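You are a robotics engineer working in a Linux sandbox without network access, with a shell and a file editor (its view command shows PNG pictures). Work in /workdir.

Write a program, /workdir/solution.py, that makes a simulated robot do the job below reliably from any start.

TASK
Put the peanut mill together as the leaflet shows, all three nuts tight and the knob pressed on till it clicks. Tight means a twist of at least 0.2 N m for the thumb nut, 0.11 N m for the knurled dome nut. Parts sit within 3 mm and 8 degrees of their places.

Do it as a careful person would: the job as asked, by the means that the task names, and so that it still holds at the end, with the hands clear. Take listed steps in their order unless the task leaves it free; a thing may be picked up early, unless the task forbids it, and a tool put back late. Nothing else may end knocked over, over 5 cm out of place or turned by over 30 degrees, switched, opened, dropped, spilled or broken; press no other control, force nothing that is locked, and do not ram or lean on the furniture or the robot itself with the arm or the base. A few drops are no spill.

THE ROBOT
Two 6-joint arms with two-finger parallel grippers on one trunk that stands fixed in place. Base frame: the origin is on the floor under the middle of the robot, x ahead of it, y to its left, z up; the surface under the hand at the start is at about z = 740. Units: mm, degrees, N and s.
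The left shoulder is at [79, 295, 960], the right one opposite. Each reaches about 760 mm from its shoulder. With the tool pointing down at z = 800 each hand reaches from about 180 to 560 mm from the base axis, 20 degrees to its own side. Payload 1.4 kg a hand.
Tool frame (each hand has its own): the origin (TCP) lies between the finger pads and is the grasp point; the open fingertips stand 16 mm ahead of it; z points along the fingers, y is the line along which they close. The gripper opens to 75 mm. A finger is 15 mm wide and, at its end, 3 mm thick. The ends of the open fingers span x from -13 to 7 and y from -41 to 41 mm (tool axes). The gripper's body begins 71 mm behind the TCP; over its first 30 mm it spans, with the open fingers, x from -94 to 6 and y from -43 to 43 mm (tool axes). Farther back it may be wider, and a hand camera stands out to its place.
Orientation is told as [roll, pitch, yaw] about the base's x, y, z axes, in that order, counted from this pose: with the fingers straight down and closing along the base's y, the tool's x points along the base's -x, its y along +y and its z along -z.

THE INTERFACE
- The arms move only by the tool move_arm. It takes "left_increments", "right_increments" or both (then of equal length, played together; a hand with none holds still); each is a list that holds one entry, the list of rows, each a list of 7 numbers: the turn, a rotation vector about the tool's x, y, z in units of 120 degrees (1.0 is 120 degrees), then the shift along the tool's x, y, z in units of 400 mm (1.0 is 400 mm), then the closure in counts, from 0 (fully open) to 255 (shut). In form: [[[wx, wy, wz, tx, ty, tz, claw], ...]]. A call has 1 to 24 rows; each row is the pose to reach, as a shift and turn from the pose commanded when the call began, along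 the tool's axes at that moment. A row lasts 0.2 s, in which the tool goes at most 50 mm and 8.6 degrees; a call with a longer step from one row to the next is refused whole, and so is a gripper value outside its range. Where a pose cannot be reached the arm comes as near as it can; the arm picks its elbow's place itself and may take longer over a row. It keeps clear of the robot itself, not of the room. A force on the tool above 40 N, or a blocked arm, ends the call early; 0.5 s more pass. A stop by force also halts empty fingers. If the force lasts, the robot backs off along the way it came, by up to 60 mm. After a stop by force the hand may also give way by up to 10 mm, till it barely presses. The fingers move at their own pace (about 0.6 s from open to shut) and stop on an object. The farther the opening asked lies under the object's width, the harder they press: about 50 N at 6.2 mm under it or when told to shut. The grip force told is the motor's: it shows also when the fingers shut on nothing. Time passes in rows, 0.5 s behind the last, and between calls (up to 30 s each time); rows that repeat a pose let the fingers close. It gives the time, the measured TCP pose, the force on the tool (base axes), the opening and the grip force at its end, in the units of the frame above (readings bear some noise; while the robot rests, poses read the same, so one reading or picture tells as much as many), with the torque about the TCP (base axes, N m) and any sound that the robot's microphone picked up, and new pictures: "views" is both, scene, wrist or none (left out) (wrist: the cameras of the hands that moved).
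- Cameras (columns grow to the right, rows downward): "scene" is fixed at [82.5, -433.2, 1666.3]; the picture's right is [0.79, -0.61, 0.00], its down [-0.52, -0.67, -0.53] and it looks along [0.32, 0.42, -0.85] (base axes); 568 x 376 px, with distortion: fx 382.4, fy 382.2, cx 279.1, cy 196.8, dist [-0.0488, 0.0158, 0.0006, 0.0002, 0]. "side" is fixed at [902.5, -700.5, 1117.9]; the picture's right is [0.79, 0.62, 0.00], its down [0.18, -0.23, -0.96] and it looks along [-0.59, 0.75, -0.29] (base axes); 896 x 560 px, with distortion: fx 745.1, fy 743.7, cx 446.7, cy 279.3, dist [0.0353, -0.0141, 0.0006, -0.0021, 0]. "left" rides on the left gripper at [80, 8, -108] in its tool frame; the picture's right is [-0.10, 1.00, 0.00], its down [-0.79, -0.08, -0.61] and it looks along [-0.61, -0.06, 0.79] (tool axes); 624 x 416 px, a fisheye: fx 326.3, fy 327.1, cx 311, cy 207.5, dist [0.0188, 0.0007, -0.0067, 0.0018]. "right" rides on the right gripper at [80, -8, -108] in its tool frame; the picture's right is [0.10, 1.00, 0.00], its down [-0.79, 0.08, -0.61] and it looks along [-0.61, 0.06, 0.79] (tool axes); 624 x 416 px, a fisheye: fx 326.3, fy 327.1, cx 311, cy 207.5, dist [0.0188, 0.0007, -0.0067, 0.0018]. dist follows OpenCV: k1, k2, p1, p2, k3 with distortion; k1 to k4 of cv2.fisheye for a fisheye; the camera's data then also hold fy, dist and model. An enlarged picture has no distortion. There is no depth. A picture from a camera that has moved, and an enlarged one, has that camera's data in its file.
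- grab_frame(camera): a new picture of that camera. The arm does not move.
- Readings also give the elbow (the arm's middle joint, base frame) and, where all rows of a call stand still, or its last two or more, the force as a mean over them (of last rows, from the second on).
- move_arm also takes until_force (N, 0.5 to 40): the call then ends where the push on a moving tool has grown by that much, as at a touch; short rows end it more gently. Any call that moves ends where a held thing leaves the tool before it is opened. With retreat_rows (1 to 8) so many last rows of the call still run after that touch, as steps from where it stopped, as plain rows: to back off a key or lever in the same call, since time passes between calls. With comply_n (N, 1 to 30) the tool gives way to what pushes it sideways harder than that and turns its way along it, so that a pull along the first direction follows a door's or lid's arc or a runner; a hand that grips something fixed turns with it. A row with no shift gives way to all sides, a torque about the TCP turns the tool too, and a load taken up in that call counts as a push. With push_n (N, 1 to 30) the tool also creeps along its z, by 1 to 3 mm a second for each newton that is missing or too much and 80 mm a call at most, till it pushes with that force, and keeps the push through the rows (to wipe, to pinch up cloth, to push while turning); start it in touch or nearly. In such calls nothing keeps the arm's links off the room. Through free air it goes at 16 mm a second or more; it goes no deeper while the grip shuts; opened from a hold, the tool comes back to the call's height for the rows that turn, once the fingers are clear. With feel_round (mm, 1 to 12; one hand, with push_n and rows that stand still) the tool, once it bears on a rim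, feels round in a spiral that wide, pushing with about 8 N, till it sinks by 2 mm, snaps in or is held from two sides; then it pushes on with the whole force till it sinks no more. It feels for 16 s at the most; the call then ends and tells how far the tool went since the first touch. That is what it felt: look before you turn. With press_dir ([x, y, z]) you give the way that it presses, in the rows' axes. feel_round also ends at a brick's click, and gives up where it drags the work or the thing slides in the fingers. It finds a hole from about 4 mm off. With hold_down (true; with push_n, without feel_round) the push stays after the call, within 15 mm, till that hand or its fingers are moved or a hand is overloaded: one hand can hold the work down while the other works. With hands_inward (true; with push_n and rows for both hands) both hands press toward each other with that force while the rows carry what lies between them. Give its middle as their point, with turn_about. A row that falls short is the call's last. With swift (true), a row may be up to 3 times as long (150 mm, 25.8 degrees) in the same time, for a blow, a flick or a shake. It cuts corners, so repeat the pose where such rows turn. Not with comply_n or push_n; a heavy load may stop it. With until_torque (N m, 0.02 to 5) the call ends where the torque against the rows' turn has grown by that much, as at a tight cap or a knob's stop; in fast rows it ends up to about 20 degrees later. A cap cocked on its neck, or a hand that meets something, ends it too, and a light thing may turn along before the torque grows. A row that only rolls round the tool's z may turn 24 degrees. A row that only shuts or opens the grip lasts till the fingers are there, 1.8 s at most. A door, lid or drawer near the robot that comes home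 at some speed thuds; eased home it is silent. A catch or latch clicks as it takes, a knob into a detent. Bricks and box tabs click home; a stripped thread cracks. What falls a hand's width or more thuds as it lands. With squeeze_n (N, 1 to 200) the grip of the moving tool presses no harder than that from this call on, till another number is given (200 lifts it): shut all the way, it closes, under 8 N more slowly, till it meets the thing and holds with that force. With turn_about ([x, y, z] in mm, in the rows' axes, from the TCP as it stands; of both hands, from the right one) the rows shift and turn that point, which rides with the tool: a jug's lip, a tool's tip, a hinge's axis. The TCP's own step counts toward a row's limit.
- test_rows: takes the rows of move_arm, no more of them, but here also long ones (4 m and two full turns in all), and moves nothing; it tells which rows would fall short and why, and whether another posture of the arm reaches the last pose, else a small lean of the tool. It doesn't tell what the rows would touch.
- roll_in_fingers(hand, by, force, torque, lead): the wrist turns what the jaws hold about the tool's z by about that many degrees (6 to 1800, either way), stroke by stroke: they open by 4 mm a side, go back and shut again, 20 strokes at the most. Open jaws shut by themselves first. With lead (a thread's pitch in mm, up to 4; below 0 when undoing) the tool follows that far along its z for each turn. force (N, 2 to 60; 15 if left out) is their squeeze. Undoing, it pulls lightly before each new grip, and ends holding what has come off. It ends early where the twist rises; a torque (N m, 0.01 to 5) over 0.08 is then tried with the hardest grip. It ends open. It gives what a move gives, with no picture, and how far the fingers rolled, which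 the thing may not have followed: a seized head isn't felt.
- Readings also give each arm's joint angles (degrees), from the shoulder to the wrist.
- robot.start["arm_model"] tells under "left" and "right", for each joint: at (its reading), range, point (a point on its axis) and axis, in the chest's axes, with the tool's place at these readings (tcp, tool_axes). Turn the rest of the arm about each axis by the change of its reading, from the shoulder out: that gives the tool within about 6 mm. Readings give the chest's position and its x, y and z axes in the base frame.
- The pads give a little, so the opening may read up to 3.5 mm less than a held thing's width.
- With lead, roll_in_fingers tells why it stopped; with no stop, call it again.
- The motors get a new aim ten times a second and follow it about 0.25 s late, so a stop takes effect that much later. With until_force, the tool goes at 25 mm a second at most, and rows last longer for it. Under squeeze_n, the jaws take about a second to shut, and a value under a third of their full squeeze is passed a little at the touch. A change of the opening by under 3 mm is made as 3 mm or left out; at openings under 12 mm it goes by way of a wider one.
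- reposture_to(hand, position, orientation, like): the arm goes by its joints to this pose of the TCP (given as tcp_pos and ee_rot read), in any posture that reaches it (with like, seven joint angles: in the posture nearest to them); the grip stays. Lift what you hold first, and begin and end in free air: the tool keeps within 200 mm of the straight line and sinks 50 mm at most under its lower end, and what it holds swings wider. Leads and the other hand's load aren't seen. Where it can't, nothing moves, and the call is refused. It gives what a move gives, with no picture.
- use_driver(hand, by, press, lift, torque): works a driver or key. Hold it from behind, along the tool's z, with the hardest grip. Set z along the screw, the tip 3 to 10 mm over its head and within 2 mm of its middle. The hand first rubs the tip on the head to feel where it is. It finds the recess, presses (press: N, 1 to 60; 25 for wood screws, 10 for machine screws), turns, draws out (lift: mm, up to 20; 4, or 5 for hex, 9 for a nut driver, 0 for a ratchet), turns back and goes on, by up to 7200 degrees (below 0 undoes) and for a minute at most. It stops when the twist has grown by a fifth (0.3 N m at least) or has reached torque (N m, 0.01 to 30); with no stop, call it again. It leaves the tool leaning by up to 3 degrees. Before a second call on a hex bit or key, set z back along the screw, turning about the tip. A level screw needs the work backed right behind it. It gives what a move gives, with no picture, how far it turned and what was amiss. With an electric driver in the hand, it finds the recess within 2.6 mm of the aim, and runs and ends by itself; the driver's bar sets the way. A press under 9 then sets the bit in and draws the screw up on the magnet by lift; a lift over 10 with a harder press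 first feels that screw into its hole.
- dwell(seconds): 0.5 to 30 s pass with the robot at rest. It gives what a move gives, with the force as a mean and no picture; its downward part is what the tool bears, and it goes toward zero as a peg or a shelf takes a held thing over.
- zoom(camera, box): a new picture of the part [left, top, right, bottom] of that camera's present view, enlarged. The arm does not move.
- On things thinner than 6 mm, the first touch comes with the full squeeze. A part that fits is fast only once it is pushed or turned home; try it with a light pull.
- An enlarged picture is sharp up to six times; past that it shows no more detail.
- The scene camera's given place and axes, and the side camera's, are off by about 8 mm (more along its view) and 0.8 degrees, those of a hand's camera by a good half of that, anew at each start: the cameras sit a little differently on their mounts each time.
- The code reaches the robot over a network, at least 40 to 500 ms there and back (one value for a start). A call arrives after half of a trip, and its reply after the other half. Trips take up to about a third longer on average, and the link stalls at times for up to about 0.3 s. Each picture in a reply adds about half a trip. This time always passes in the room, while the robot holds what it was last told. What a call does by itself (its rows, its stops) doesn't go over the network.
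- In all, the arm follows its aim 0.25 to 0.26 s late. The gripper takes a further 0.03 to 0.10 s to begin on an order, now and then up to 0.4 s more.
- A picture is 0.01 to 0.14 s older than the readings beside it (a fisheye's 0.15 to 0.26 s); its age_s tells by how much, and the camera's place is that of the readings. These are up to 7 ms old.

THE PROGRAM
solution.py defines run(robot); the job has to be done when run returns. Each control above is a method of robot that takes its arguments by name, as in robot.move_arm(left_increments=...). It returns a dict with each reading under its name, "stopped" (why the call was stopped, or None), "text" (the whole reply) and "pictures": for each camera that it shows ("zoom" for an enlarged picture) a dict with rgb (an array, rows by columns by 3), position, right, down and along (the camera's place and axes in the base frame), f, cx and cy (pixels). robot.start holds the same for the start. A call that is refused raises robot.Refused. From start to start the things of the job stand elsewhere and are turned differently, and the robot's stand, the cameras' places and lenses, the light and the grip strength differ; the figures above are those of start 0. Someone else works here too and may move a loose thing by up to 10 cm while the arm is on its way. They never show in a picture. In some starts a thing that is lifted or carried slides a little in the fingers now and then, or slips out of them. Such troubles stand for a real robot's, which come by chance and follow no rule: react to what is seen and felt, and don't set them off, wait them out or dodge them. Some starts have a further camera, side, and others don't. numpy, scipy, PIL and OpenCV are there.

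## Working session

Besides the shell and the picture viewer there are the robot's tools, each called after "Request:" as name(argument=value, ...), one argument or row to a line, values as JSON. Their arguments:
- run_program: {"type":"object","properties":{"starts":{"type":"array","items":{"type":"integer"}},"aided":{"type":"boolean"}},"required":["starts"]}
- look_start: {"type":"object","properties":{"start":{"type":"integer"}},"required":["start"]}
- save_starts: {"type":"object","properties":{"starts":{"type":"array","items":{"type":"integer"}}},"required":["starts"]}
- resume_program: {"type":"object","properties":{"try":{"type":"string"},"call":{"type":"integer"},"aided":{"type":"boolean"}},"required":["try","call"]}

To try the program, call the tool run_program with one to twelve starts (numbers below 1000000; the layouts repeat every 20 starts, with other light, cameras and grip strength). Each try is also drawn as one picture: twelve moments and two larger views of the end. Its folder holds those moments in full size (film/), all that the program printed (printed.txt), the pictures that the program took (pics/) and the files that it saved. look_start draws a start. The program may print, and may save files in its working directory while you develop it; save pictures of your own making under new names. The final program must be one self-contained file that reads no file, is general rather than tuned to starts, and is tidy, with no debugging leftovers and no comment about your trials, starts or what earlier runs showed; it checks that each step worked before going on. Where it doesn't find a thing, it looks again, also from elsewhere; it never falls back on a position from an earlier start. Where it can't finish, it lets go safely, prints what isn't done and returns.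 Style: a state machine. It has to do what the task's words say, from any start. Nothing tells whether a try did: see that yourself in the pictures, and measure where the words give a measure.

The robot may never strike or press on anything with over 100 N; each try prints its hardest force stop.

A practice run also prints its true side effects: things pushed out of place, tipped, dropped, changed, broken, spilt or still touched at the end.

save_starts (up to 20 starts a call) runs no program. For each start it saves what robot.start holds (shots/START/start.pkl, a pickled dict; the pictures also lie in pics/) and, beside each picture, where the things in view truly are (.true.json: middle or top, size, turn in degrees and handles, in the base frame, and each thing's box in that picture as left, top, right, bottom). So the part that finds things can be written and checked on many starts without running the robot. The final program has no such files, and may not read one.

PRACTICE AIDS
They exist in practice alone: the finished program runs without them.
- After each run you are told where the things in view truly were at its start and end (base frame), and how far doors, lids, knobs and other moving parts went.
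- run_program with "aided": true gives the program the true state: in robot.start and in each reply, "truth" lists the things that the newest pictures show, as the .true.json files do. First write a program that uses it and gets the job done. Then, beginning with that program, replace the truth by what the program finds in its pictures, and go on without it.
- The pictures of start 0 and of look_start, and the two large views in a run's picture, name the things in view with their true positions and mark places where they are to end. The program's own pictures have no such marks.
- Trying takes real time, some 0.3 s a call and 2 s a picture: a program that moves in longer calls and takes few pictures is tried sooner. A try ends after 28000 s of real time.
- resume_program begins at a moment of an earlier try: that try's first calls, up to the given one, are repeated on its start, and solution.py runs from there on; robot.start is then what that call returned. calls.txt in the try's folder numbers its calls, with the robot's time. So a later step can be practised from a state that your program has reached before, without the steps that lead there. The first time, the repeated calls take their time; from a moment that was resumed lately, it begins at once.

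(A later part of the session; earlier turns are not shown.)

```bash
cd /workdir/dev; cat src/a_geom.py src/b_shapes.py src/c_hand.py src/c_parts.py
```

```text
from dataclasses import dataclass
from functools import cached_property, lru_cache
from itertools import combinations, product

import cv2
import numpy as np
from scipy import ndimage
from scipy.optimize import least_squares
from scipy.spatial import ConvexHull
from scipy.spatial.distance import cdist
from scipy.spatial.transform import Rotation

# ----------------------------------------------------------------------------
# Geometry. Poses are 4 x 4 matrices in mm; angles are in radians.
# ----------------------------------------------------------------------------

DEG = np.pi / 180
UP = np.array([0.0, 0.0, 1.0])
norm = np.linalg.norm


def unit(v):
    v = np.asarray(v, float)
    return v / (norm(v, axis=-1, keepdims=True) + 1e-12)


def rot(vector):
    return cv2.Rodrigues(np.asarray(vector, float))[0]


def rotvec(R):
    sine = np.array([R[2, 1] - R[1, 2], R[0, 2] - R[2, 0], R[1, 0] - R[0, 1]]) / 2
    angle = np.arctan2(norm(sine), (np.trace(R) - 1) / 2)
    return sine / np.sinc(angle / np.pi) if angle < 3 else Rotation.from_matrix(R).as_rotvec()


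def rx(a):
    c, s = np.cos(a), np.sin(a)
    return np.array([[1, 0, 0], [0, c, -s], [0, s, c]])


def ry(a):
    c, s = np.cos(a), np.sin(a)
    return np.array([[c, 0, s], [0, 1, 0], [-s, 0, c]])


def rz(a):
    c, s = np.cos(a), np.sin(a)
    return np.array([[c, -s, 0], [s, c, 0], [0, 0, 1]])


def pose(R=np.eye(3), p=(0, 0, 0)):
    T = np.eye(4)
    T[:3, :3], T[:3, 3] = R, p
    return T


def inv(T):
    return pose(T[:3, :3].T, -T[:3, :3].T @ T[:3, 3])


def rigid(T):
    """A pose, rid of the rounding errors that long products gather."""
    return pose(rot(rotvec(T[:3, :3])), T[:3, 3])


def apply(T, points):
    return np.asarray(points, float) @ T[:3, :3].T + T[:3, 3]


def shifted(T, shift):
    return pose(T[:3, :3], T[:3, 3] + shift)


def about(point, R):
    """The motion that turns by R about a point."""
    return pose(R, point - R @ point)


def angle_between(a, b):
    return float(np.arccos(np.clip(unit(a) @ unit(b), -1, 1)))


def turn_onto(a, b):
    """The smallest turn that takes direction a to direction b."""
    axis = np.cross(a, b)
    if norm(axis) < 1e-9:
        axis = np.cross(a, [0.6, 0.8, 0.0])
    return rot(unit(axis) * angle_between(a, b))


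def wrap(angle, period=2 * np.pi):
    return (angle + period / 2) % period - period / 2


def heading(v):
    return float(np.arctan2(v[1], v[0]))


def gap(A, B):
    """Distance and angle between two poses."""
    cos = (np.trace(A[:3, :3].T @ B[:3, :3]) - 1) / 2
    return norm(A[:3, 3] - B[:3, 3]), float(np.arccos(np.clip(cos, -1, 1)))


def blend(A, B, t):
    turn = rotvec(A[:3, :3].T @ B[:3, :3])
    return pose(A[:3, :3] @ rot(turn * t), A[:3, 3] + (B[:3, 3] - A[:3, 3]) * t)


def upright(T):
    return pose(turn_onto(T[:3, 2], UP) @ T[:3, :3], T[:3, 3])
# ----------------------------------------------------------------------------
# Shapes: signed distances for clearance checks, outlines for the cameras.
# ----------------------------------------------------------------------------


def circle_edge(centre, radius, pitch):
    a = np.linspace(0, 2 * np.pi, max(12, int(2 * np.pi * radius / pitch)), endpoint=False)
    return centre + radius * np.c_[np.cos(a), np.sin(a), 0 * a], np.c_[-np.sin(a), np.cos(a), 0 * a]


def line_edge(a, b, pitch):
    a, b = np.asarray(a, float), np.asarray(b, float)
    n = max(1, int(norm(b - a) / pitch))
    return a + np.outer((np.arange(n) + 0.5) / n, b - a), np.tile(unit(b - a), (n, 1))


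def join_edges(edges):
    return np.vstack([e[0] for e in edges]), np.vstack([e[1] for e in edges])


def extruded(flat, z, z0, z1):
    tall = np.abs(z - (z0 + z1) / 2) - (z1 - z0) / 2
    return np.minimum(np.maximum(flat, tall), 0) + np.hypot(np.maximum(flat, 0), np.maximum(tall, 0))


class Lathe:
    """A turned body. Profile points are (radius, z); a third entry marks one that shows no edge."""

    CELL, PAD = 0.125, 6.0

    def __init__(self, profile, x=0.0):
        self.x = x
        self.rz = np.array([p[:2] for p in profile], float)
        self.sharp = [p for p in profile if len(p) == 2 and p[0] > 0]
        self.low = np.array([-self.PAD, self.rz[:, 1].min() - self.PAD])
        self.high = self.rz.max(0) + self.PAD
        mask = np.zeros(((self.high - self.low) / self.CELL + 2).astype(int)[::-1], np.uint8)
        through = np.where(self.rz[:, :1] == 0, self.rz - [self.PAD, 0], self.rz)
        cv2.fillPoly(mask, [np.round((through - self.low) / self.CELL).astype(np.int32)], 1)
        outside, inside = ndimage.distance_transform_edt(1 - mask), ndimage.distance_transform_edt(mask)
        self.table = (outside - np.maximum(inside - 1, 0)) * self.CELL

    def distance(self, P):
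        r, z = np.hypot(P[..., 0] - self.x, P[..., 1]), P[..., 2]
        rc, zc = np.minimum(r, self.high[0]), np.clip(z, self.low[1], self.high[1])
        near = self.table[((zc - self.low[1]) / self.CELL + 0.5).astype(int),
                          ((rc - self.low[0]) / self.CELL + 0.5).astype(int)]
        return near + np.hypot(r - rc, z - zc)

    def creases(self, pitch):
        return [circle_edge([self.x, 0, z], r, pitch) for r, z in self.sharp]

    def silhouettes(self, eye, pitch):
        away, bearing = np.hypot(eye[0] - self.x, eye[1]), np.arctan2(eye[1], eye[0] - self.x)
        edges = []
        for (r0, z0), (r1, z1) in zip(self.rz, self.rz[1:]):
            if z1 - z0 < 0.6 * pitch:
                continue
            cos = (r0 + (r1 - r0) * (eye[2] - z0) / (z1 - z0)) / (away + 1e-9)
            for side in (-1, 1) if abs(cos) < 0.95 else ():
                c, s = rz(bearing + side * np.arccos(cos))[:2, 0]
                edges.append(line_edge([self.x + r0 * c, r0 * s, z0], [self.x + r1 * c, r1 * s, z1], pitch))
        return edges


class Slab:
    """A plate from x0 to x1 with rounded corners."""

    def __init__(self, x0, x1, width, corner, z0, z1, y=0.0):
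        self.centre, self.corner, self.z = np.array([(x0 + x1) / 2, y]), corner, (z0, z1)
        self.half = np.array([(x1 - x0) / 2, width / 2]) - corner

    def flat_distance(self, P):
        a = np.abs(P[..., 0] - self.centre[0]) - self.half[0]
        b = np.abs(P[..., 1] - self.centre[1]) - self.half[1]
        return np.minimum(np.maximum(a, b), 0) + np.hypot(np.maximum(a, 0), np.maximum(b, 0)) - self.corner

    def distance(self, P):
        return extruded(self.flat_distance(P), P[..., 2], *self.z)

    def creases(self, pitch):
        signs = np.array([[1, 1], [-1, 1], [-1, -1], [1, -1], [1, 1]])
        edges = []
        for z, k in product(self.z, range(4)):
            here, there = (np.append(self.centre + s * self.half, z) for s in signs[k:k + 2])
            out = rz((k + 1) * np.pi / 2)[:, 0] * self.corner
            if norm(there - here) > pitch:
                edges.append(line_edge(here + out, there + out, 1.5 * pitch))
            if self.corner > pitch:
                points, tangents = circle_edge(here, self.corner, pitch)
                keep = np.all((points - here)[:, :2] * signs[k] > 0, axis=1)
                edges.append((points[keep], tangents[keep]))
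        return edges

    def silhouettes(self, eye, pitch):
        return []


class Bore:
    """An upright hole, round or with six flats, that is cut out of a shape."""

    def __init__(self, x, radius, z0, z1, hexagon=False):
        self.x, self.radius, self.z, self.hexagon = x, radius, (z0, z1), hexagon

    def distance(self, P):
        return extruded(np.hypot(P[..., 0] - self.x, P[..., 1]) - self.radius, P[..., 2], self.z[0], self.z[1] + 9)

    def creases(self, pitch):
        if not self.hexagon:
            return [circle_edge([self.x, 0, z], self.radius, pitch) for z in self.z]
        corners = [rz((k + 0.5) * np.pi / 3)[:, 0] * self.radius + [self.x, 0, self.z[1]] for k in range(7)]
        return [line_edge(a, b, pitch) for a, b in zip(corners, corners[1:])]


class Coil:
    """A round bead that winds about the z axis."""

    def __init__(self, radius, bead, lead, z0, z1):
        self.radius, self.bead, self.lead, self.z = radius, bead, lead, (z0, z1)
        z = np.linspace(z0, z1, 170)
        a = (z - (z0 + z1) / 2) / lead * 2 * np.pi
        self.spine = np.c_[radius * np.cos(a), radius * np.sin(a), z]
        self.tangents = unit(np.gradient(self.spine, axis=0))

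    def distance(self, P):
        phase = sum(self.z) / 2 + np.arctan2(P[..., 1], P[..., 0]) * self.lead / (2 * np.pi)
        nearest = np.clip(P[..., 2] - wrap(P[..., 2] - phase, self.lead), *self.z)
        return np.hypot(np.hypot(P[..., 0], P[..., 1]) - self.radius, P[..., 2] - nearest) - self.bead

    def creases(self, pitch):
        return []

    def silhouettes(self, eye, pitch):
        out = unit(np.cross(self.tangents, eye - self.spine)) * self.bead
        return [(self.spine + side * out, self.tangents) for side in (-1, 1)]


class Hull:
    """A convex body."""

    def __init__(self, corners):
        self.corners = np.array(corners, float)
        self.planes = np.unique(ConvexHull(self.corners).equations.round(5), axis=0)

    def distance(self, P):
        return (P @ self.planes[:, :3].T + self.planes[:, 3]).max(-1)

    def creases(self, pitch):
        return [(self.corners, self.corners)]


class Shape:
    """Several bodies less some bores. The origin lies under the middle; z is up as assembled."""

    def __init__(self, bodies, bores=(), pitch=1.2, clear=False):
        self.bodies, self.bores, self.pitch, self.clear = bodies, bores, pitch, clear
        points, tangents = join_edges([e for b in [*bodies, *bores] for e in b.creases(pitch)])
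        exposed = np.abs(self.distance(points)) < 0.3
        self.creases = points[exposed], tangents[exposed]
        self.low, self.high = points.min(0), points.max(0)
        self.middle = (self.low + self.high) / 2
        self.round = all(isinstance(body, (Lathe, Coil)) for body in bodies)
        self.radius = norm(points - self.middle, axis=1).max()

    def distance(self, P):
        d = np.minimum.reduce([b.distance(P) for b in self.bodies])
        for bore in self.bores:
            d = np.maximum(d, -bore.distance(P))
        return d

    @cached_property
    def balls(self):
        """Balls (x, y, z, radius) that follow the surface."""
        step = 2 * self.pitch
        axes = [np.linspace(a, b, int((b - a) / step) + 2) for a, b in zip(self.low - [3, 3, 0], self.high + [3, 3, 0])]
        points = np.stack(np.meshgrid(*axes), -1).reshape(-1, 3)
        depth = -self.distance(points)
        return np.c_[points, depth][np.abs(depth - 0.3 * step) < 0.6 * step]

    def hides(self, points, eye, margin=-0.15):
        """Which of the points this shape hides from the eye (all in its own frame)."""
        hidden = np.zeros(len(points), bool)
        if self.clear:
            return hidden
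        rays = unit(eye - points) + 1e-9
        ends = np.stack([(self.low - 2 - points) / rays, (self.high + 2 - points) / rays])
        t, leave = np.maximum(ends.min(0).max(1), 0.4), ends.max(0).min(1)
        live = np.flatnonzero(t < leave)
        stride = 0.4
        while len(live):
            d = self.distance(points[live] + rays[live] * t[live, None])
            hidden[live] = d < margin
            t[live] += np.maximum(d, stride)
            stride = min(stride * 1.35, 3.0)
            live = live[~hidden[live] & (t[live] < leave[live])]
        return hidden

    def outline(self, eye):
        """Points and tangents of the edges that an eye sees."""
        points, tangents = join_edges([self.creases] + [e for b in self.bodies for e in b.silhouettes(eye, self.pitch)])
        seen = ~self.hides(points, eye)
        return points[seen], tangents[seen]


class Squashed:
    """A soft shape that is narrowed along its y axis."""

    def __init__(self, shape, ratio):
        self.shape, self.scale = shape, np.array([1, ratio, 1])
        self.middle, self.radius, self.pitch, self.round = shape.middle, shape.radius, shape.pitch, True

    def hides(self, points, eye, margin):
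        return self.shape.hides(points / self.scale, eye / self.scale, margin)

    def outline(self, eye):
        points, tangents = self.shape.outline(eye / self.scale)
        return points * self.scale, unit(tangents * self.scale)
# ----------------------------------------------------------------------------
# The gripper, in tool axes.
# ----------------------------------------------------------------------------

# Sections through a finger: z, back edge x, and the inner and outer face's distance from the pad.
FINGER = [(16, -3.5, 0, 2.7), (2, -17, 0, 5.2), (-12, -31, 0.9, 7.6), (-32, -51, 2.2, 16), (-50, -98, 3, 25), (-66, -98, 3, 34)]
# Edges of a finger that its camera sees: two points (x, distance from the pad, z) and the number of samples.
FINGER_EDGES = [((6.6, 0.6, 15.7), (6.6, 1.9, 15.7), 10), ((6.87, 3.05, 14.12), (7.06, 7.59, -11.83), 20),
                ((7.06, 7.59, -11.83), (7.12, 20.31, -42.29), 30), ((-5.66, 0.05, 13.69), (-16.35, 0.06, 1.99), 8),
                ((-16.35, 0.06, 1.99), (-41.89, 1.81, -25.95), 25)]


def finger_edges(opening):
    edges = []
    for side, (a, b, count) in product((-1, 1), FINGER_EDGES[:5 if opening > 40 else 3]):
        a, b = (np.array([x, side * (opening / 2 + w), z]) for x, w, z in (a, b))
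        edges.append(line_edge(a, b, norm(b - a) / (count + 0.5)))
    return join_edges(edges)


@lru_cache(None)
def gripper_shape(opening):
    def section(side, z, back, inner, outer):
        return [(x, side * (opening / 2 + w), z) for x in (back, 7) for w in (inner, outer)]

    hulls = [Hull(section(side, *FINGER[a]) + section(side, *FINGER[b]))
             for side in (-1, 1) for a, b in ((0, 2), (2, 3), (3, 5))]
    hulls.append(Hull(list(product((-101, 8), (-50, 50), (-88, -60)))))
    hulls.append(Hull(list(product((-73, -15), (-29, 29), (-230, -88)))))
    return Shape(hulls)


@lru_cache(None)
def gripper_balls(opening):
    """Balls (x, y, z, radius) that cover the gripper and its camera."""
    sections = np.array(FINGER[::-1], float)
    balls = []
    for z, side in product([16, 13, 10, 6, 2, *range(-3, -66, -6)], (-1, 1)):
        back, inner, outer = (np.interp(z, sections[:, 0], sections[:, k]) for k in (1, 2, 3))
        for x, w in product(np.linspace(back, 7, int((7 - back) / 5) + 2), np.linspace(inner, outer, int(outer / 7) + 2)):
            if x in (back, 7) or w in (inner, outer):
                balls.append((x, side * (opening / 2 + w), z, 0.03 * (16 - z)))
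    balls += [(x, y, -78, 12) for x, y in product(np.linspace(-92, -1, 9), np.linspace(-42, 42, 9))]
    balls += [(-44, 0, z, 35) for z in (-105, -130, -155)]
    balls += [(x, 0, -119, 13) for x in range(0, 80, 10)] + [(87, y, -117, 21) for y in (-8, 8)]
    return np.array(balls, float)
# ----------------------------------------------------------------------------
# The parts.
# ----------------------------------------------------------------------------

SOFT = None
POST_X = 75.0
POSTS = (-POST_X, POST_X)
PIN_X = 68.3
BOARD = Slab(-110, 110, 280, 12, 0, 9)
POST = [(0, 14), (11, 14, SOFT), (8.2, 19, SOFT), (8.2, 68.5), (7, 70, SOFT), (3.8, 70, SOFT), (3.8, 115, SOFT), (3, 116), (0, 116)]
SHAPES = {
    "stand": Shape([Slab(-100, 100, 110, 14.2, 1, 13.7)] + [Lathe(POST, x) for x in POSTS], [Bore(0, 26.6, 10, 13.7)], 2.0),
    "cup": Shape([Lathe([(0, 0), (26, 0.4), (26, 53.6), (24.1, 53.6), (24, 2, SOFT), (0, 2)])], pitch=2.0, clear=True),
    "deck": Shape([Slab(-89.8, 89.8, 55.6, 12, 0.4, 10.4), Slab(-89.8, 89.8, 55.6, 12, 10.4, 19.8)]
                  + [Lathe([(0, 19), (11.9, 19, SOFT), (11.9, 24), (0, 24)], x) for x in POSTS],
                  [Bore(0, 21, 10, 19.8), Bore(0, 4.5, 0, 10)] + [Bore(x, 4.5, 0, 24) for x in POSTS], 2.0),
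    "ring": Shape([Lathe([(14, 0), (20, 0.5), (20, 18.8), (19.1, 20), (14.5, 20), (14, 19, SOFT)])]),
    "shaft": Shape([Lathe([(0, 0), (3.9, 0), (3.9, 10, SOFT), (12.2, 10.5), (5.9, 30, SOFT), (3.95, 30, SOFT), (3.95, 109), (2.95, 109, SOFT), (2.95, 121), (0, 121)])]),
    "auger": Shape([Lathe([(4.4, 0), (7, 0), (7, 30), (4.4, 30)]), Coil(7.6, 2.6, 6.5, 4, 26)], pitch=0.8),
    "seal": Shape([Lathe([(20.8, 0.5), (27.15, 0.5), (27.15, 3.5), (20.8, 3.5)])], pitch=1.6),
    "hopper": Shape([Lathe([(21, 0), (27, 0), (27, 10, SOFT), (30.1, 26.8, SOFT), (30.1, 50.6), (27.7, 50.6), (28, 26, SOFT)]),
                     Slab(22, 89.2, 25.9, 6.3, 0, 5.1), Slab(-89.2, -22, 25.9, 6.3, 0, 5.1)], [Bore(x, 4.5, 0, 5.1) for x in POSTS], 2.0),
    "nut": Shape([Lathe([(4, 0), (9, 0), (9, 4.8, SOFT), (13.55, 4.8), (13.55, 13.8), (12.6, 15), (4.75, 15)])], pitch=1.0),
    "lid": Shape([Lathe([(4.5, 0), (27, 0), (27, 6.5, SOFT), (30, 6.5), (30, 9.8), (11, 9.8), (11, 24), (4.4, 24)])], pitch=1.6),
    "spacer": Shape([Lathe([(4.4, 0.4), (10.05, 0.4), (10.05, 4.6), (4.4, 4.6)])], pitch=0.8),
    "crank": Shape([Lathe([(0, 0), (10.9, 0), (10.9, 12.1), (0, 12.1)]), Slab(6, 77, 12, 0.5, 0, 5),
                    Lathe([(0, 4), (4, 4, SOFT), (4, 22.6), (0, 22.6)], PIN_X)], [Bore(0, 3.9, 0, 12.1, True)], 1.0),
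    "dome": Shape([Lathe([(0, 12), (3.5, 12, SOFT), (3.5, 0), (12.2, 0), (12.2, 11.2), (10.1, 15.2), (5.5, 17.2, SOFT), (0, 18)])], pitch=1.0),
    "knob": Shape([Lathe([(0, 18), (4, 18, SOFT), (4, 0), (10, 0), (13.65, 26, SOFT), (11.1, 34.6), (6, 36.4, SOFT), (0, 37)])], pitch=1.0),
    "left board": Shape([BOARD, Slab(-8, 18, 26, 1, 8, 19, 20), Slab(-74, -50, 60, 1, 8, 18, -85)], pitch=4.0),
    "right board": Shape([BOARD, Slab(-23.5, -16.5, 26, 1, 8, 18, -105)] + [Slab(x, x + 7.5, 30, 1, 8, 18, -60) for x in (10, 66.5)], pitch=4.0),
}
```

```bash
cd /workdir/dev; cat src/d_vision.py src/e_arm.py
```

```text
# ----------------------------------------------------------------------------
# Pictures, and fitting outlines to them.
# ----------------------------------------------------------------------------


class Frame:
    """A pose that a fit may change against its parent, to within about `turn` and `shift` (base axes) of `home`."""

    def __init__(self, T, turn=0.0, shift=0.0, parent=None, pivot=None, home=None):
        self.T, self.parent = rigid(T), parent
        self.pivot = T[:3, 3].copy() if pivot is None else np.array(pivot, float)
        self.sigma = np.maximum(np.r_[np.broadcast_to(turn, 3), np.broadcast_to(shift, 3)], 1e-6)
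        home = T if home is None else home
        self.moved = np.r_[rotvec(T[:3, :3] @ home[:3, :3].T), (T - home)[:3, 3]]

    def chain(self):
        return [self] + (self.parent.chain() if self.parent else [])


def lens_pixels(lens, rays):
    """Pixels of rays that are given in the camera's axes."""
    x, y, z = rays[..., 0], rays[..., 1], rays[..., 2]
    if lens.get("model") == "fisheye":
        r = np.hypot(x, y) + 1e-9
        t = np.arctan2(r, z)
        gain = t * np.polyval([*lens["dist"][::-1], 1], t * t) / r
    else:
        gain = 1 / np.maximum(z, 1e-3)
    return np.stack([lens["f"] * x * gain + lens["cx"], lens.get("fy", lens["f"]) * y * gain + lens["cy"]], -1)


class View:
    """A picture whose camera sits at `mount` on a frame."""

    def __init__(self, picture, frame, mount=np.eye(4)):
        self.picture, self.frame, self.mount = picture, frame, mount
        self.f, self.rgb = picture["f"], picture["rgb"]
        self.size = np.array(self.rgb.shape[1::-1])
        self.image = cv2.GaussianBlur(np.log(self.rgb.astype(np.float32) + 24), (0, 0), 0.8)
        self.levels = {0: self.image, 1: self.image}
        self.hands = []
        self.blind = np.zeros(self.rgb.shape[:2], np.uint8)

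    @property
    def T(self):
        return self.frame.T @ self.mount

    def pixels(self, rays):
        return lens_pixels(self.picture, rays)

    def project(self, points):
        return self.pixels(apply(inv(self.T), points))

    def shows(self, pixels):
        inside = np.all((pixels > 2) & (pixels < self.size - 3), axis=-1)
        at = np.clip(pixels, 0, self.size - 1).astype(int)
        return inside & (self.blind[at[..., 1], at[..., 0]] == 0)

    def sample(self, pixels, image=None):
        pixels = np.clip(pixels, -9, 9999).astype(np.float32)
        return cv2.remap(self.image if image is None else image, pixels, None, cv2.INTER_LINEAR,
                         borderMode=cv2.BORDER_REPLICATE)

    def blurred(self, pixels):
        """The image, smoothed for samples that lie so many pixels apart."""
        level = int(round(2 * np.log2(max(pixels, 1))))
        if level not in self.levels:
            self.levels[level] = cv2.GaussianBlur(self.image, (0, 0), 0.42 * 2 ** (level / 2))
        return self.levels[level]

    def outline(self, shape, T, others=()):
        """The edges of a shape that this picture shows, past other (shape, pose) pairs."""
        eye = self.T[:3, 3]
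        points, tangents = shape.outline(apply(inv(T), eye))
        world = apply(T, points)
        seen = self.shows(self.project(world))
        screens = [(other, place, -0.15) for other, place in others if place is not T]
        for other, place, margin in screens + [(hand, frame.T, 0.8) for hand, frame in self.hands]:
            if seen.any():
                back = inv(place)
                seen[seen] = ~other.hides(apply(back, world[seen]), apply(back, eye), margin)
        return points[seen], tangents[seen]


def edge_field(image, floor):
    """Per pixel, the doubled angle of the colour gradient as a vector that saturates at length 1."""
    gx = cv2.Sobel(image, cv2.CV_32F, 1, 0, scale=1 / 8)
    gy = cv2.Sobel(image, cv2.CV_32F, 0, 1, scale=1 / 8)
    ones = np.ones((1, 3), np.float32)
    xx, yy, xy = (cv2.transform(a, ones) for a in (gx * gx, gy * gy, gx * gy))
    power = xx + yy
    scale = 1 / (power + 0.5 * cv2.blur(power, (5, 5)) + floor ** 2)
    return cv2.merge([(xx - yy) * scale, 2 * xy * scale]) * 1.25


def doubled_normals(along):
    along = unit(along)
    return np.stack([along[..., 1] ** 2 - along[..., 0] ** 2, -2 * along[..., 0] * along[..., 1]], -1)


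class Patch:
    """The edges in a picture round a point, as a camera that looks straight at it would see them."""

    def __init__(self, view, centre, radius, grain):
        C = view.T
        self.view, self.eye, depth = view, C[:3, 3], norm(centre - C[:3, 3])
        self.axes = turn_onto(C[:3, 2], centre - self.eye) @ C[:3, :3]
        self.f, self.half = depth / grain, int(radius / grain) + 2
        u, v = np.meshgrid(*[np.arange(-self.half, self.half + 1)] * 2)
        pixels = view.pixels(np.stack([u, v, 0 * u + self.f], -1) @ (self.axes.T @ C[:3, :3]))
        self.field = edge_field(view.sample(pixels, view.blurred(view.f / self.f)), 0.016) * view.shows(pixels)[..., None]
        self.field = cv2.GaussianBlur(self.field, (0, 0), 0.6)

    def flat(self, points):
        P = (points - self.eye) @ self.axes
        return P[:, :2] / P[:, 2:] * self.f + self.half

    def scores(self, points, tangents, shifts):
        """How well edges (base frame) match at each of the shifts, summed over their points."""
        if len(points) < 5:
            return np.zeros(len(shifts))
        at = self.flat(points)
        low = np.floor(at.min(0))
        cells = np.round(at - low).astype(int)
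        template = np.zeros((*(cells.max(0)[::-1] + 1), 2), np.float32)
        if max(template.shape) > len(self.field):
            return np.zeros(len(shifts))
        np.add.at(template, (cells[:, 1], cells[:, 0]), doubled_normals(self.flat(points + 0.1 * tangents) - at))
        table = cv2.matchTemplate(self.field, template, cv2.TM_CCORR)
        middle = points.mean(0, keepdims=True)
        corners = low + self.flat(middle + shifts) - self.flat(middle)
        return ndimage.map_coordinates(table, corners.T[::-1], order=1)


def shift_grid(reach, step):
    """All shifts within a reach along x, y and z."""
    axes = [np.arange(-int(r / step), int(r / step) + 1) * step for r in np.broadcast_to(reach, 3)]
    return np.stack(np.meshgrid(*axes), -1).reshape(-1, 3)


def search(views, shape, poses, reach, grain, others=()):
    """Slides each pose of a shape to where the pictures match it best. Returns (score, pose), best first."""
    middles = np.array([apply(T, shape.middle) for T in poses])
    radius = shape.radius + 1.3 * np.max(reach) + norm(middles - middles.mean(0), axis=1).max()
    patches = [Patch(view, middles.mean(0), 1.15 * radius, grain) for view in views]
    shifts = shift_grid(reach, 0.8 * grain)
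    results = []
    for T in poses:
        outlines = [view.outline(shape, T, others) for view in views]
        scores = sum(patch.scores(apply(T, points), tangents @ T[:3, :3].T, shifts)
                     for patch, (points, tangents) in zip(patches, outlines))
        count = sum(len(points) for points, _ in outlines) + 10
        results.append((scores.max() / count, shifted(T, shifts[scores.argmax()])))
    return sorted(results, key=lambda result: -result[0])


class Match:
    """The colour steps that one picture shows across the edges of one shape, within `reach` mm."""

    def __init__(self, view, frame, points, tangents, reach, weight=1.0):
        self.view, self.frame, self.points, self.weight = view, frame, points, weight
        M = inv(view.T) @ frame.T
        X = apply(M, points)
        self.depth = float(norm(X, axis=1).mean())
        rays = unit(X)
        self.normals = unit(np.cross(rays, tangents @ M[:3, :3].T))
        along = np.cross(self.normals, rays)
        self.pixel = self.depth / view.f
        step = max(0.7 * self.pixel, reach / 20)
        n = max(int(reach / step), 5) + 2
        lines = rays[:, None] + self.normals[:, None] * (np.arange(-n, n + 1) * step / self.depth)[:, None]
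        spread = max(self.pixel, 0.3) / self.depth
        pixels = [view.pixels(lines + k * spread * along[:, None]) for k in (-1, 0, 1)]
        profile = sum(view.sample(p) for p in pixels) / 3
        slope = norm(profile[:, 2:] - profile[:, :-2], axis=2) * view.shows(pixels[1][:, 1:-1])
        left, mid, right = slope[:, :-2], slope[:, 1:-1], slope[:, 2:]
        peaks = np.where((mid > left) & (mid >= right) & (left > 0) & (right > 0), mid, 0)
        fine = 0.5 * (right - left) / np.maximum(2 * mid - left - right, 1e-6)
        order = np.argsort(-peaks, axis=1)[:, :5]
        peaks = np.take_along_axis(peaks, order, 1)
        self.found = (order - (n - 2) + np.clip(np.take_along_axis(fine, order, 1), -1, 1)) * step
        self.strength = peaks ** 3 / (peaks ** 3 + 0.035 ** 3 + (0.25 * peaks[:, :1]) ** 3)

    def residuals(self, sigma):
        """Per edge point: place, direction of the miss, miss in mm, and the trust in it."""
        C = self.view.T
        world = apply(self.frame.T, self.points)
        normals = self.normals @ C[:3, :3].T
        reach = norm(world - C[:3, 3], axis=1)
        miss = self.found - (np.sum((world - C[:3, 3]) * normals, 1) * self.depth / reach)[:, None]
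        like = self.strength * np.exp(-0.5 * (miss / max(sigma, 0.7 * self.pixel)) ** 2)
        total = like.sum(1)
        mean = (like ** 2 * miss).sum(1) / ((like ** 2).sum(1) + 1e-12)
        return world, normals * (self.depth / reach)[:, None], mean, total / (total + 0.15)

    def score(self, sigma=0.3):
        return float(self.residuals(sigma)[3].mean())


def information(matches, pivot):
    """How firmly the matches fix a turn about the pivot and a shift."""
    total = np.zeros((6, 6))
    for m in matches:
        world, normals, _, trust = m.residuals(0.3)
        J = np.c_[np.cross(world - pivot, normals), normals]
        total += J.T @ (J * trust[:, None]) / (0.35 + m.pixel ** 2)
    return total


def adjust(matches, sigmas):
    """Moves all frames that the matches hang on till the edges agree, ever more strictly."""
    frames = list({id(f): f for m in matches for f in m.frame.chain() + m.view.frame.chain()}.values())
    column = {id(f): slice(6 * i, 6 * i + 6) for i, f in enumerate(frames)}
    scale = np.concatenate([f.sigma for f in frames])
    for sigma in sigmas:
        H, g = np.eye(len(scale)), -np.concatenate([f.moved for f in frames]) / scale
        for m in matches:
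            world, normals, miss, trust = m.residuals(sigma)
            J = np.zeros((len(world), len(scale)))
            for sign, chain in ((1, m.frame.chain()), (-1, m.view.frame.chain())):
                for f in chain:
                    J[:, column[id(f)]] += sign * np.c_[np.cross(world - f.pivot, normals), normals]
            J *= scale
            w = m.weight * trust / (0.5 ** 2 + m.pixel ** 2 + sigma ** 2)
            H += J.T @ (J * w[:, None])
            g += J.T @ (w * miss)
        step = np.linalg.solve(H, g) * scale
        motion = {id(f): shifted(about(f.pivot, rot(step[column[id(f)]][:3])), step[column[id(f)]][3:]) for f in frames}
        for f in frames:
            f.moved += step[column[id(f)]]
            for link in f.chain():
                f.T, f.pivot = motion[id(link)] @ f.T, apply(motion[id(link)], f.pivot)
# ----------------------------------------------------------------------------
# The arms: kinematics, the errors of their readings, and plain motions.
# ----------------------------------------------------------------------------

DOWN = np.diag([-1.0, 1.0, -1.0])
UPPER, FORE, FORE_BEND, WRIST = 264.0, np.hypot(245, 60), np.arctan2(60, 245), 74.0
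HAND = np.array([44.0, 0.0, 166.3])
JOINTS_LOW = np.array([-100, -45, 24, -84, -82, -114]) * DEG
JOINTS_HIGH = np.array([100, 110, 160, 84, 82, 114]) * DEG
# What is known beforehand of an arm's errors: lean (2) and shift (3) of its foot, joint offsets (6), sag (3).
ERROR_MEAN = np.r_[np.array([0.2, -0.7]) * DEG, 0, 0, 1, np.array([0, 0.4, 0, 0, 0, 0, 0.3, 0.3, 0.8]) * DEG]
ERROR_SIGMA = np.r_[np.array([0.15, 0.25]) * DEG, 12, 4, 5, np.array([0.7, 0.6, 0.7, 3, 3, 3, 0.3, 0.5, 0.5]) * DEG]
STIFFNESS = np.array([80.0, 80, 80, 12, 12, 12])  # of the joints, N m per radian
FULL_OPENING = 75.0


class Trouble(Exception):
    """Something did not go as planned."""


def tool_axes(yaw, tilt):
    """The tool, leaning forward by `tilt` about the line along which the fingers close."""
    return rz(yaw) @ ry(-tilt) @ DOWN


def camera_pose(picture):
    R = Rotation.from_matrix(np.array([picture["right"], picture["down"], picture["along"]]).T)
    return pose(R.as_matrix(), picture["position"])


def eased(count):
    """Fractions of a way that start and end gently, at most 1 / count apart."""
    steps = np.r_[0.3, 0.7, np.ones(max(int(np.ceil(count - 1.8)), 0)), 0.6, 0.2] if count > 1 else np.ones(1)
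    return np.cumsum(steps) / steps.sum()


class Arm:
    """One arm. `read` and `command` are poses as the motors count them; all others are true poses."""

    def __init__(self, robot, name):
        self.robot, self.name, self.side = robot, name, 1 if name == "left" else -1
        self.shoulder = np.array([60.0, 300.0 * self.side, 960.0])
        self.prior = ERROR_MEAN * np.r_[self.side, np.ones(len(ERROR_MEAN) - 1)]
        self.errors, self.bias = self.prior.copy(), np.eye(4)
        self.note(robot.start)
        self.command, self.claw, self.trim = self.read.copy(), 0.0, np.zeros(6)
        self.lens = robot.start["pictures"][name]
        self.told_mount = inv(self.read) @ camera_pose(self.lens)
        self.mount = self.told_mount.copy()
        self.held, self.grip = None, None

    def note(self, reply):
        turn = Rotation.from_euler("xyz", reply[self.name + "_ee_rot"], degrees=True)
        self.read = pose(turn.as_matrix() @ DOWN, reply[self.name + "_tcp_pos"])
        self.opening = reply[self.name + "_opening"]
        self.force = np.array(reply[self.name + "_contact_force"])
        self.moment = np.array(reply[self.name + "_moment"])
        self.reply = reply

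    def links(self, q):
        """The elbow's place, and the poses of the wrist and the tool."""
        A = rz(q[0])
        elbow = self.shoulder + 20 * A[:, 0] + A @ ry(q[1])[:, 2] * UPPER
        wrist = pose(A @ ry(q[1] + q[2] + q[3]), elbow + A @ ry(q[1] + q[2] - FORE_BEND)[:, 2] * FORE)
        R = wrist[:3, :3] @ rx(q[4]) @ rz(q[5])
        return elbow, wrist, pose(R, apply(wrist, WRIST * UP) + R @ HAND)

    def solve(self, T):
        """Joint angles for a pose; beyond reach, the elbow comes out straight."""
        w = T[:3, 3] - T[:3, :3] @ HAND - self.shoulder
        M = rz(-heading(w)) @ T[:3, :3]
        pitch = np.arctan2(M[0, 2], M[2, 2]) % (2 * np.pi)
        r, z = norm(w[:2]) - 20 - WRIST * np.sin(pitch), w[2] - WRIST * np.cos(pitch)
        bend = np.arccos(np.clip((r * r + z * z - UPPER ** 2 - FORE ** 2) / (2 * UPPER * FORE), -1, 1))
        lean = np.arctan2(r, z) - np.arctan2(FORE * np.sin(bend), UPPER + FORE * np.cos(bend))
        return np.array([heading(w), lean, bend + FORE_BEND, pitch - lean - bend - FORE_BEND,
                         -np.arcsin(np.clip(M[1, 2], -1, 1)), np.arctan2(M[1, 0], M[1, 1])])

    def foot(self, errors):
        return self.bias @ shifted(about(self.shoulder, rx(errors[0]) @ ry(errors[1])), errors[2:5])

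    def joint_errors(self, q, errors):
        upper, fore, hand = np.sin([q[1], q[1] + q[2] - FORE_BEND, q[1] + q[2] + q[3]])
        return errors[5:11] + np.r_[0, errors[11:] * [upper + 0.6 * fore, fore, hand], 0, 0]

    def pose_at(self, q, errors=None):
        errors = self.errors if errors is None else errors
        return self.foot(errors) @ self.links(q + self.joint_errors(q, errors))[2]

    def joints_for(self, T):
        q = self.solve(inv(self.foot(self.errors)) @ T)
        return q - self.joint_errors(q - self.joint_errors(q, self.errors), self.errors)

    def slack(self, T):
        """How far the joints stay from their limits at a pose; below zero it is out of reach."""
        q = self.joints_for(T)
        return min((q - JOINTS_LOW).min(), (JOINTS_HIGH - q).min())

    @property
    def q(self):
        return self.solve(self.read)

    @property
    def T(self):
        return self.pose_at(self.q)

    def seen_at(self, T):
        """Takes note of where a picture shows the tool to be."""
        self.bias = rigid(T @ inv(self.T) @ self.bias)

    def aim(self, q):
        T, (turn, shift) = self.links(q)[2], self.trim.reshape(2, 3) @ rz(q[0]).T
        return pose(rot(turn) @ T[:3, :3], T[:3, 3] + shift)

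    def bearing(self, goal, force):
        """The aim with which the soft joints press with a force while the tool is held at a pose."""
        q = self.joints_for(goal)
        levers = np.array([(self.links(q + nudge)[2] - self.links(q)[2])[:3, 3] for nudge in 1e-3 * np.eye(6)])
        return self.aim(q + levers @ force / STIFFNESS)

    def play(self, aims, **options):
        """Sends a row for each aim. Returns whether a torque that was asked for ended it."""
        for first in range(0, len(aims), 24):
            steps = [inv(self.command) @ T for T in aims[first:first + 24]]
            rows = [np.r_[rotvec(D[:3, :3]) / (120 * DEG), D[:3, 3] / 400, self.claw].tolist() for D in steps]
            self.note(self.robot.move_arm(**{self.name + "_increments": [rows]}, **options))
            self.command = aims[first + len(rows) - 1]
            stop = self.reply["stopped"] or ("out of reach" if "out of reach" in self.reply["text"] else None)
            if stop:
                self.command, self.trim = self.read.copy(), np.zeros(6)
                if "until_torque" in options and "torque" in stop:
                    return True
                raise Trouble(f"the {self.name} arm stopped: {stop}")
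        return False

    def follow(self, poses, **options):
        return self.play([self.aim(self.joints_for(T)) for T in poses], **options)

    def glide(self, end, step):
        distance, angle = gap(self.command, end)
        self.play([blend(self.command, end, t) for t in eased(max(distance / step, angle / (6 * DEG)))] + [end])

    def line(self, goal, step=20.0):
        """Goes straight to a pose, by at most `step` mm a row."""
        self.glide(self.aim(self.joints_for(goal)), step)

    def relax(self):
        """Stops pushing and pulling."""
        self.trim = np.zeros(6)
        self.glide(self.read, 8.0)

    def sweep(self, route, step):
        """Goes by its joints through the postures of a route."""
        aims, here = [], self.solve(self.command)
        for there in (self.solve(self.aim(q)) for q in route):
            probes = [self.links(q)[2] for q in np.linspace(here, there, 13)]
            distance, angle = np.max([gap(A, B) for A, B in zip(probes, probes[1:])], axis=0)
            count = max(12 * distance / step, 12 * angle / (8 * DEG), np.abs(there - here).max() / (8 * DEG))
            aims += [self.links(here + (there - here) * t)[2] for t in eased(count)]
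            here = there
        self.play(aims)

    def miss(self, goal):
        """The turn and shift that are still missing to a pose."""
        T = self.T
        return np.r_[rotvec(goal[:3, :3] @ T[:3, :3].T), goal[:3, 3] - T[:3, 3]]

    def make_up(self, miss, height=True):
        """Aims beyond the goal by what friction and weight hold the tool back."""
        limit = np.r_[[5 * DEG] * 3, 18, 8, 24] if self.held else np.r_[[1.5 * DEG] * 3, 6, 6, 8]
        local = (miss.reshape(2, 3) @ rz(self.q[0])).ravel()
        self.trim = np.clip(self.trim + local * [0.7, 0.7, 0.7, 0.8, 0.8, 0.75 * height], -limit, limit)

    def settle(self, goal, across=0.6, height=1.3, angle=0.7 * DEG, step=20.0, tries=6):
        """Goes straight to a pose and corrects till the readings show the tool there."""
        for _ in range(tries):
            self.line(goal, step)
            miss = self.miss(goal)
            if norm(miss[3:5]) < across and abs(miss[5]) < height and norm(miss[:3]) < angle:
                return
            self.make_up(miss, abs(miss[5]) > 0.6 * height)

    def jaws(self, opening, squeeze=200):
        self.claw = 255 * (1 - min(opening, FULL_OPENING) / FULL_OPENING)
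        self.play([self.command] * 2, squeeze_n=squeeze)
```

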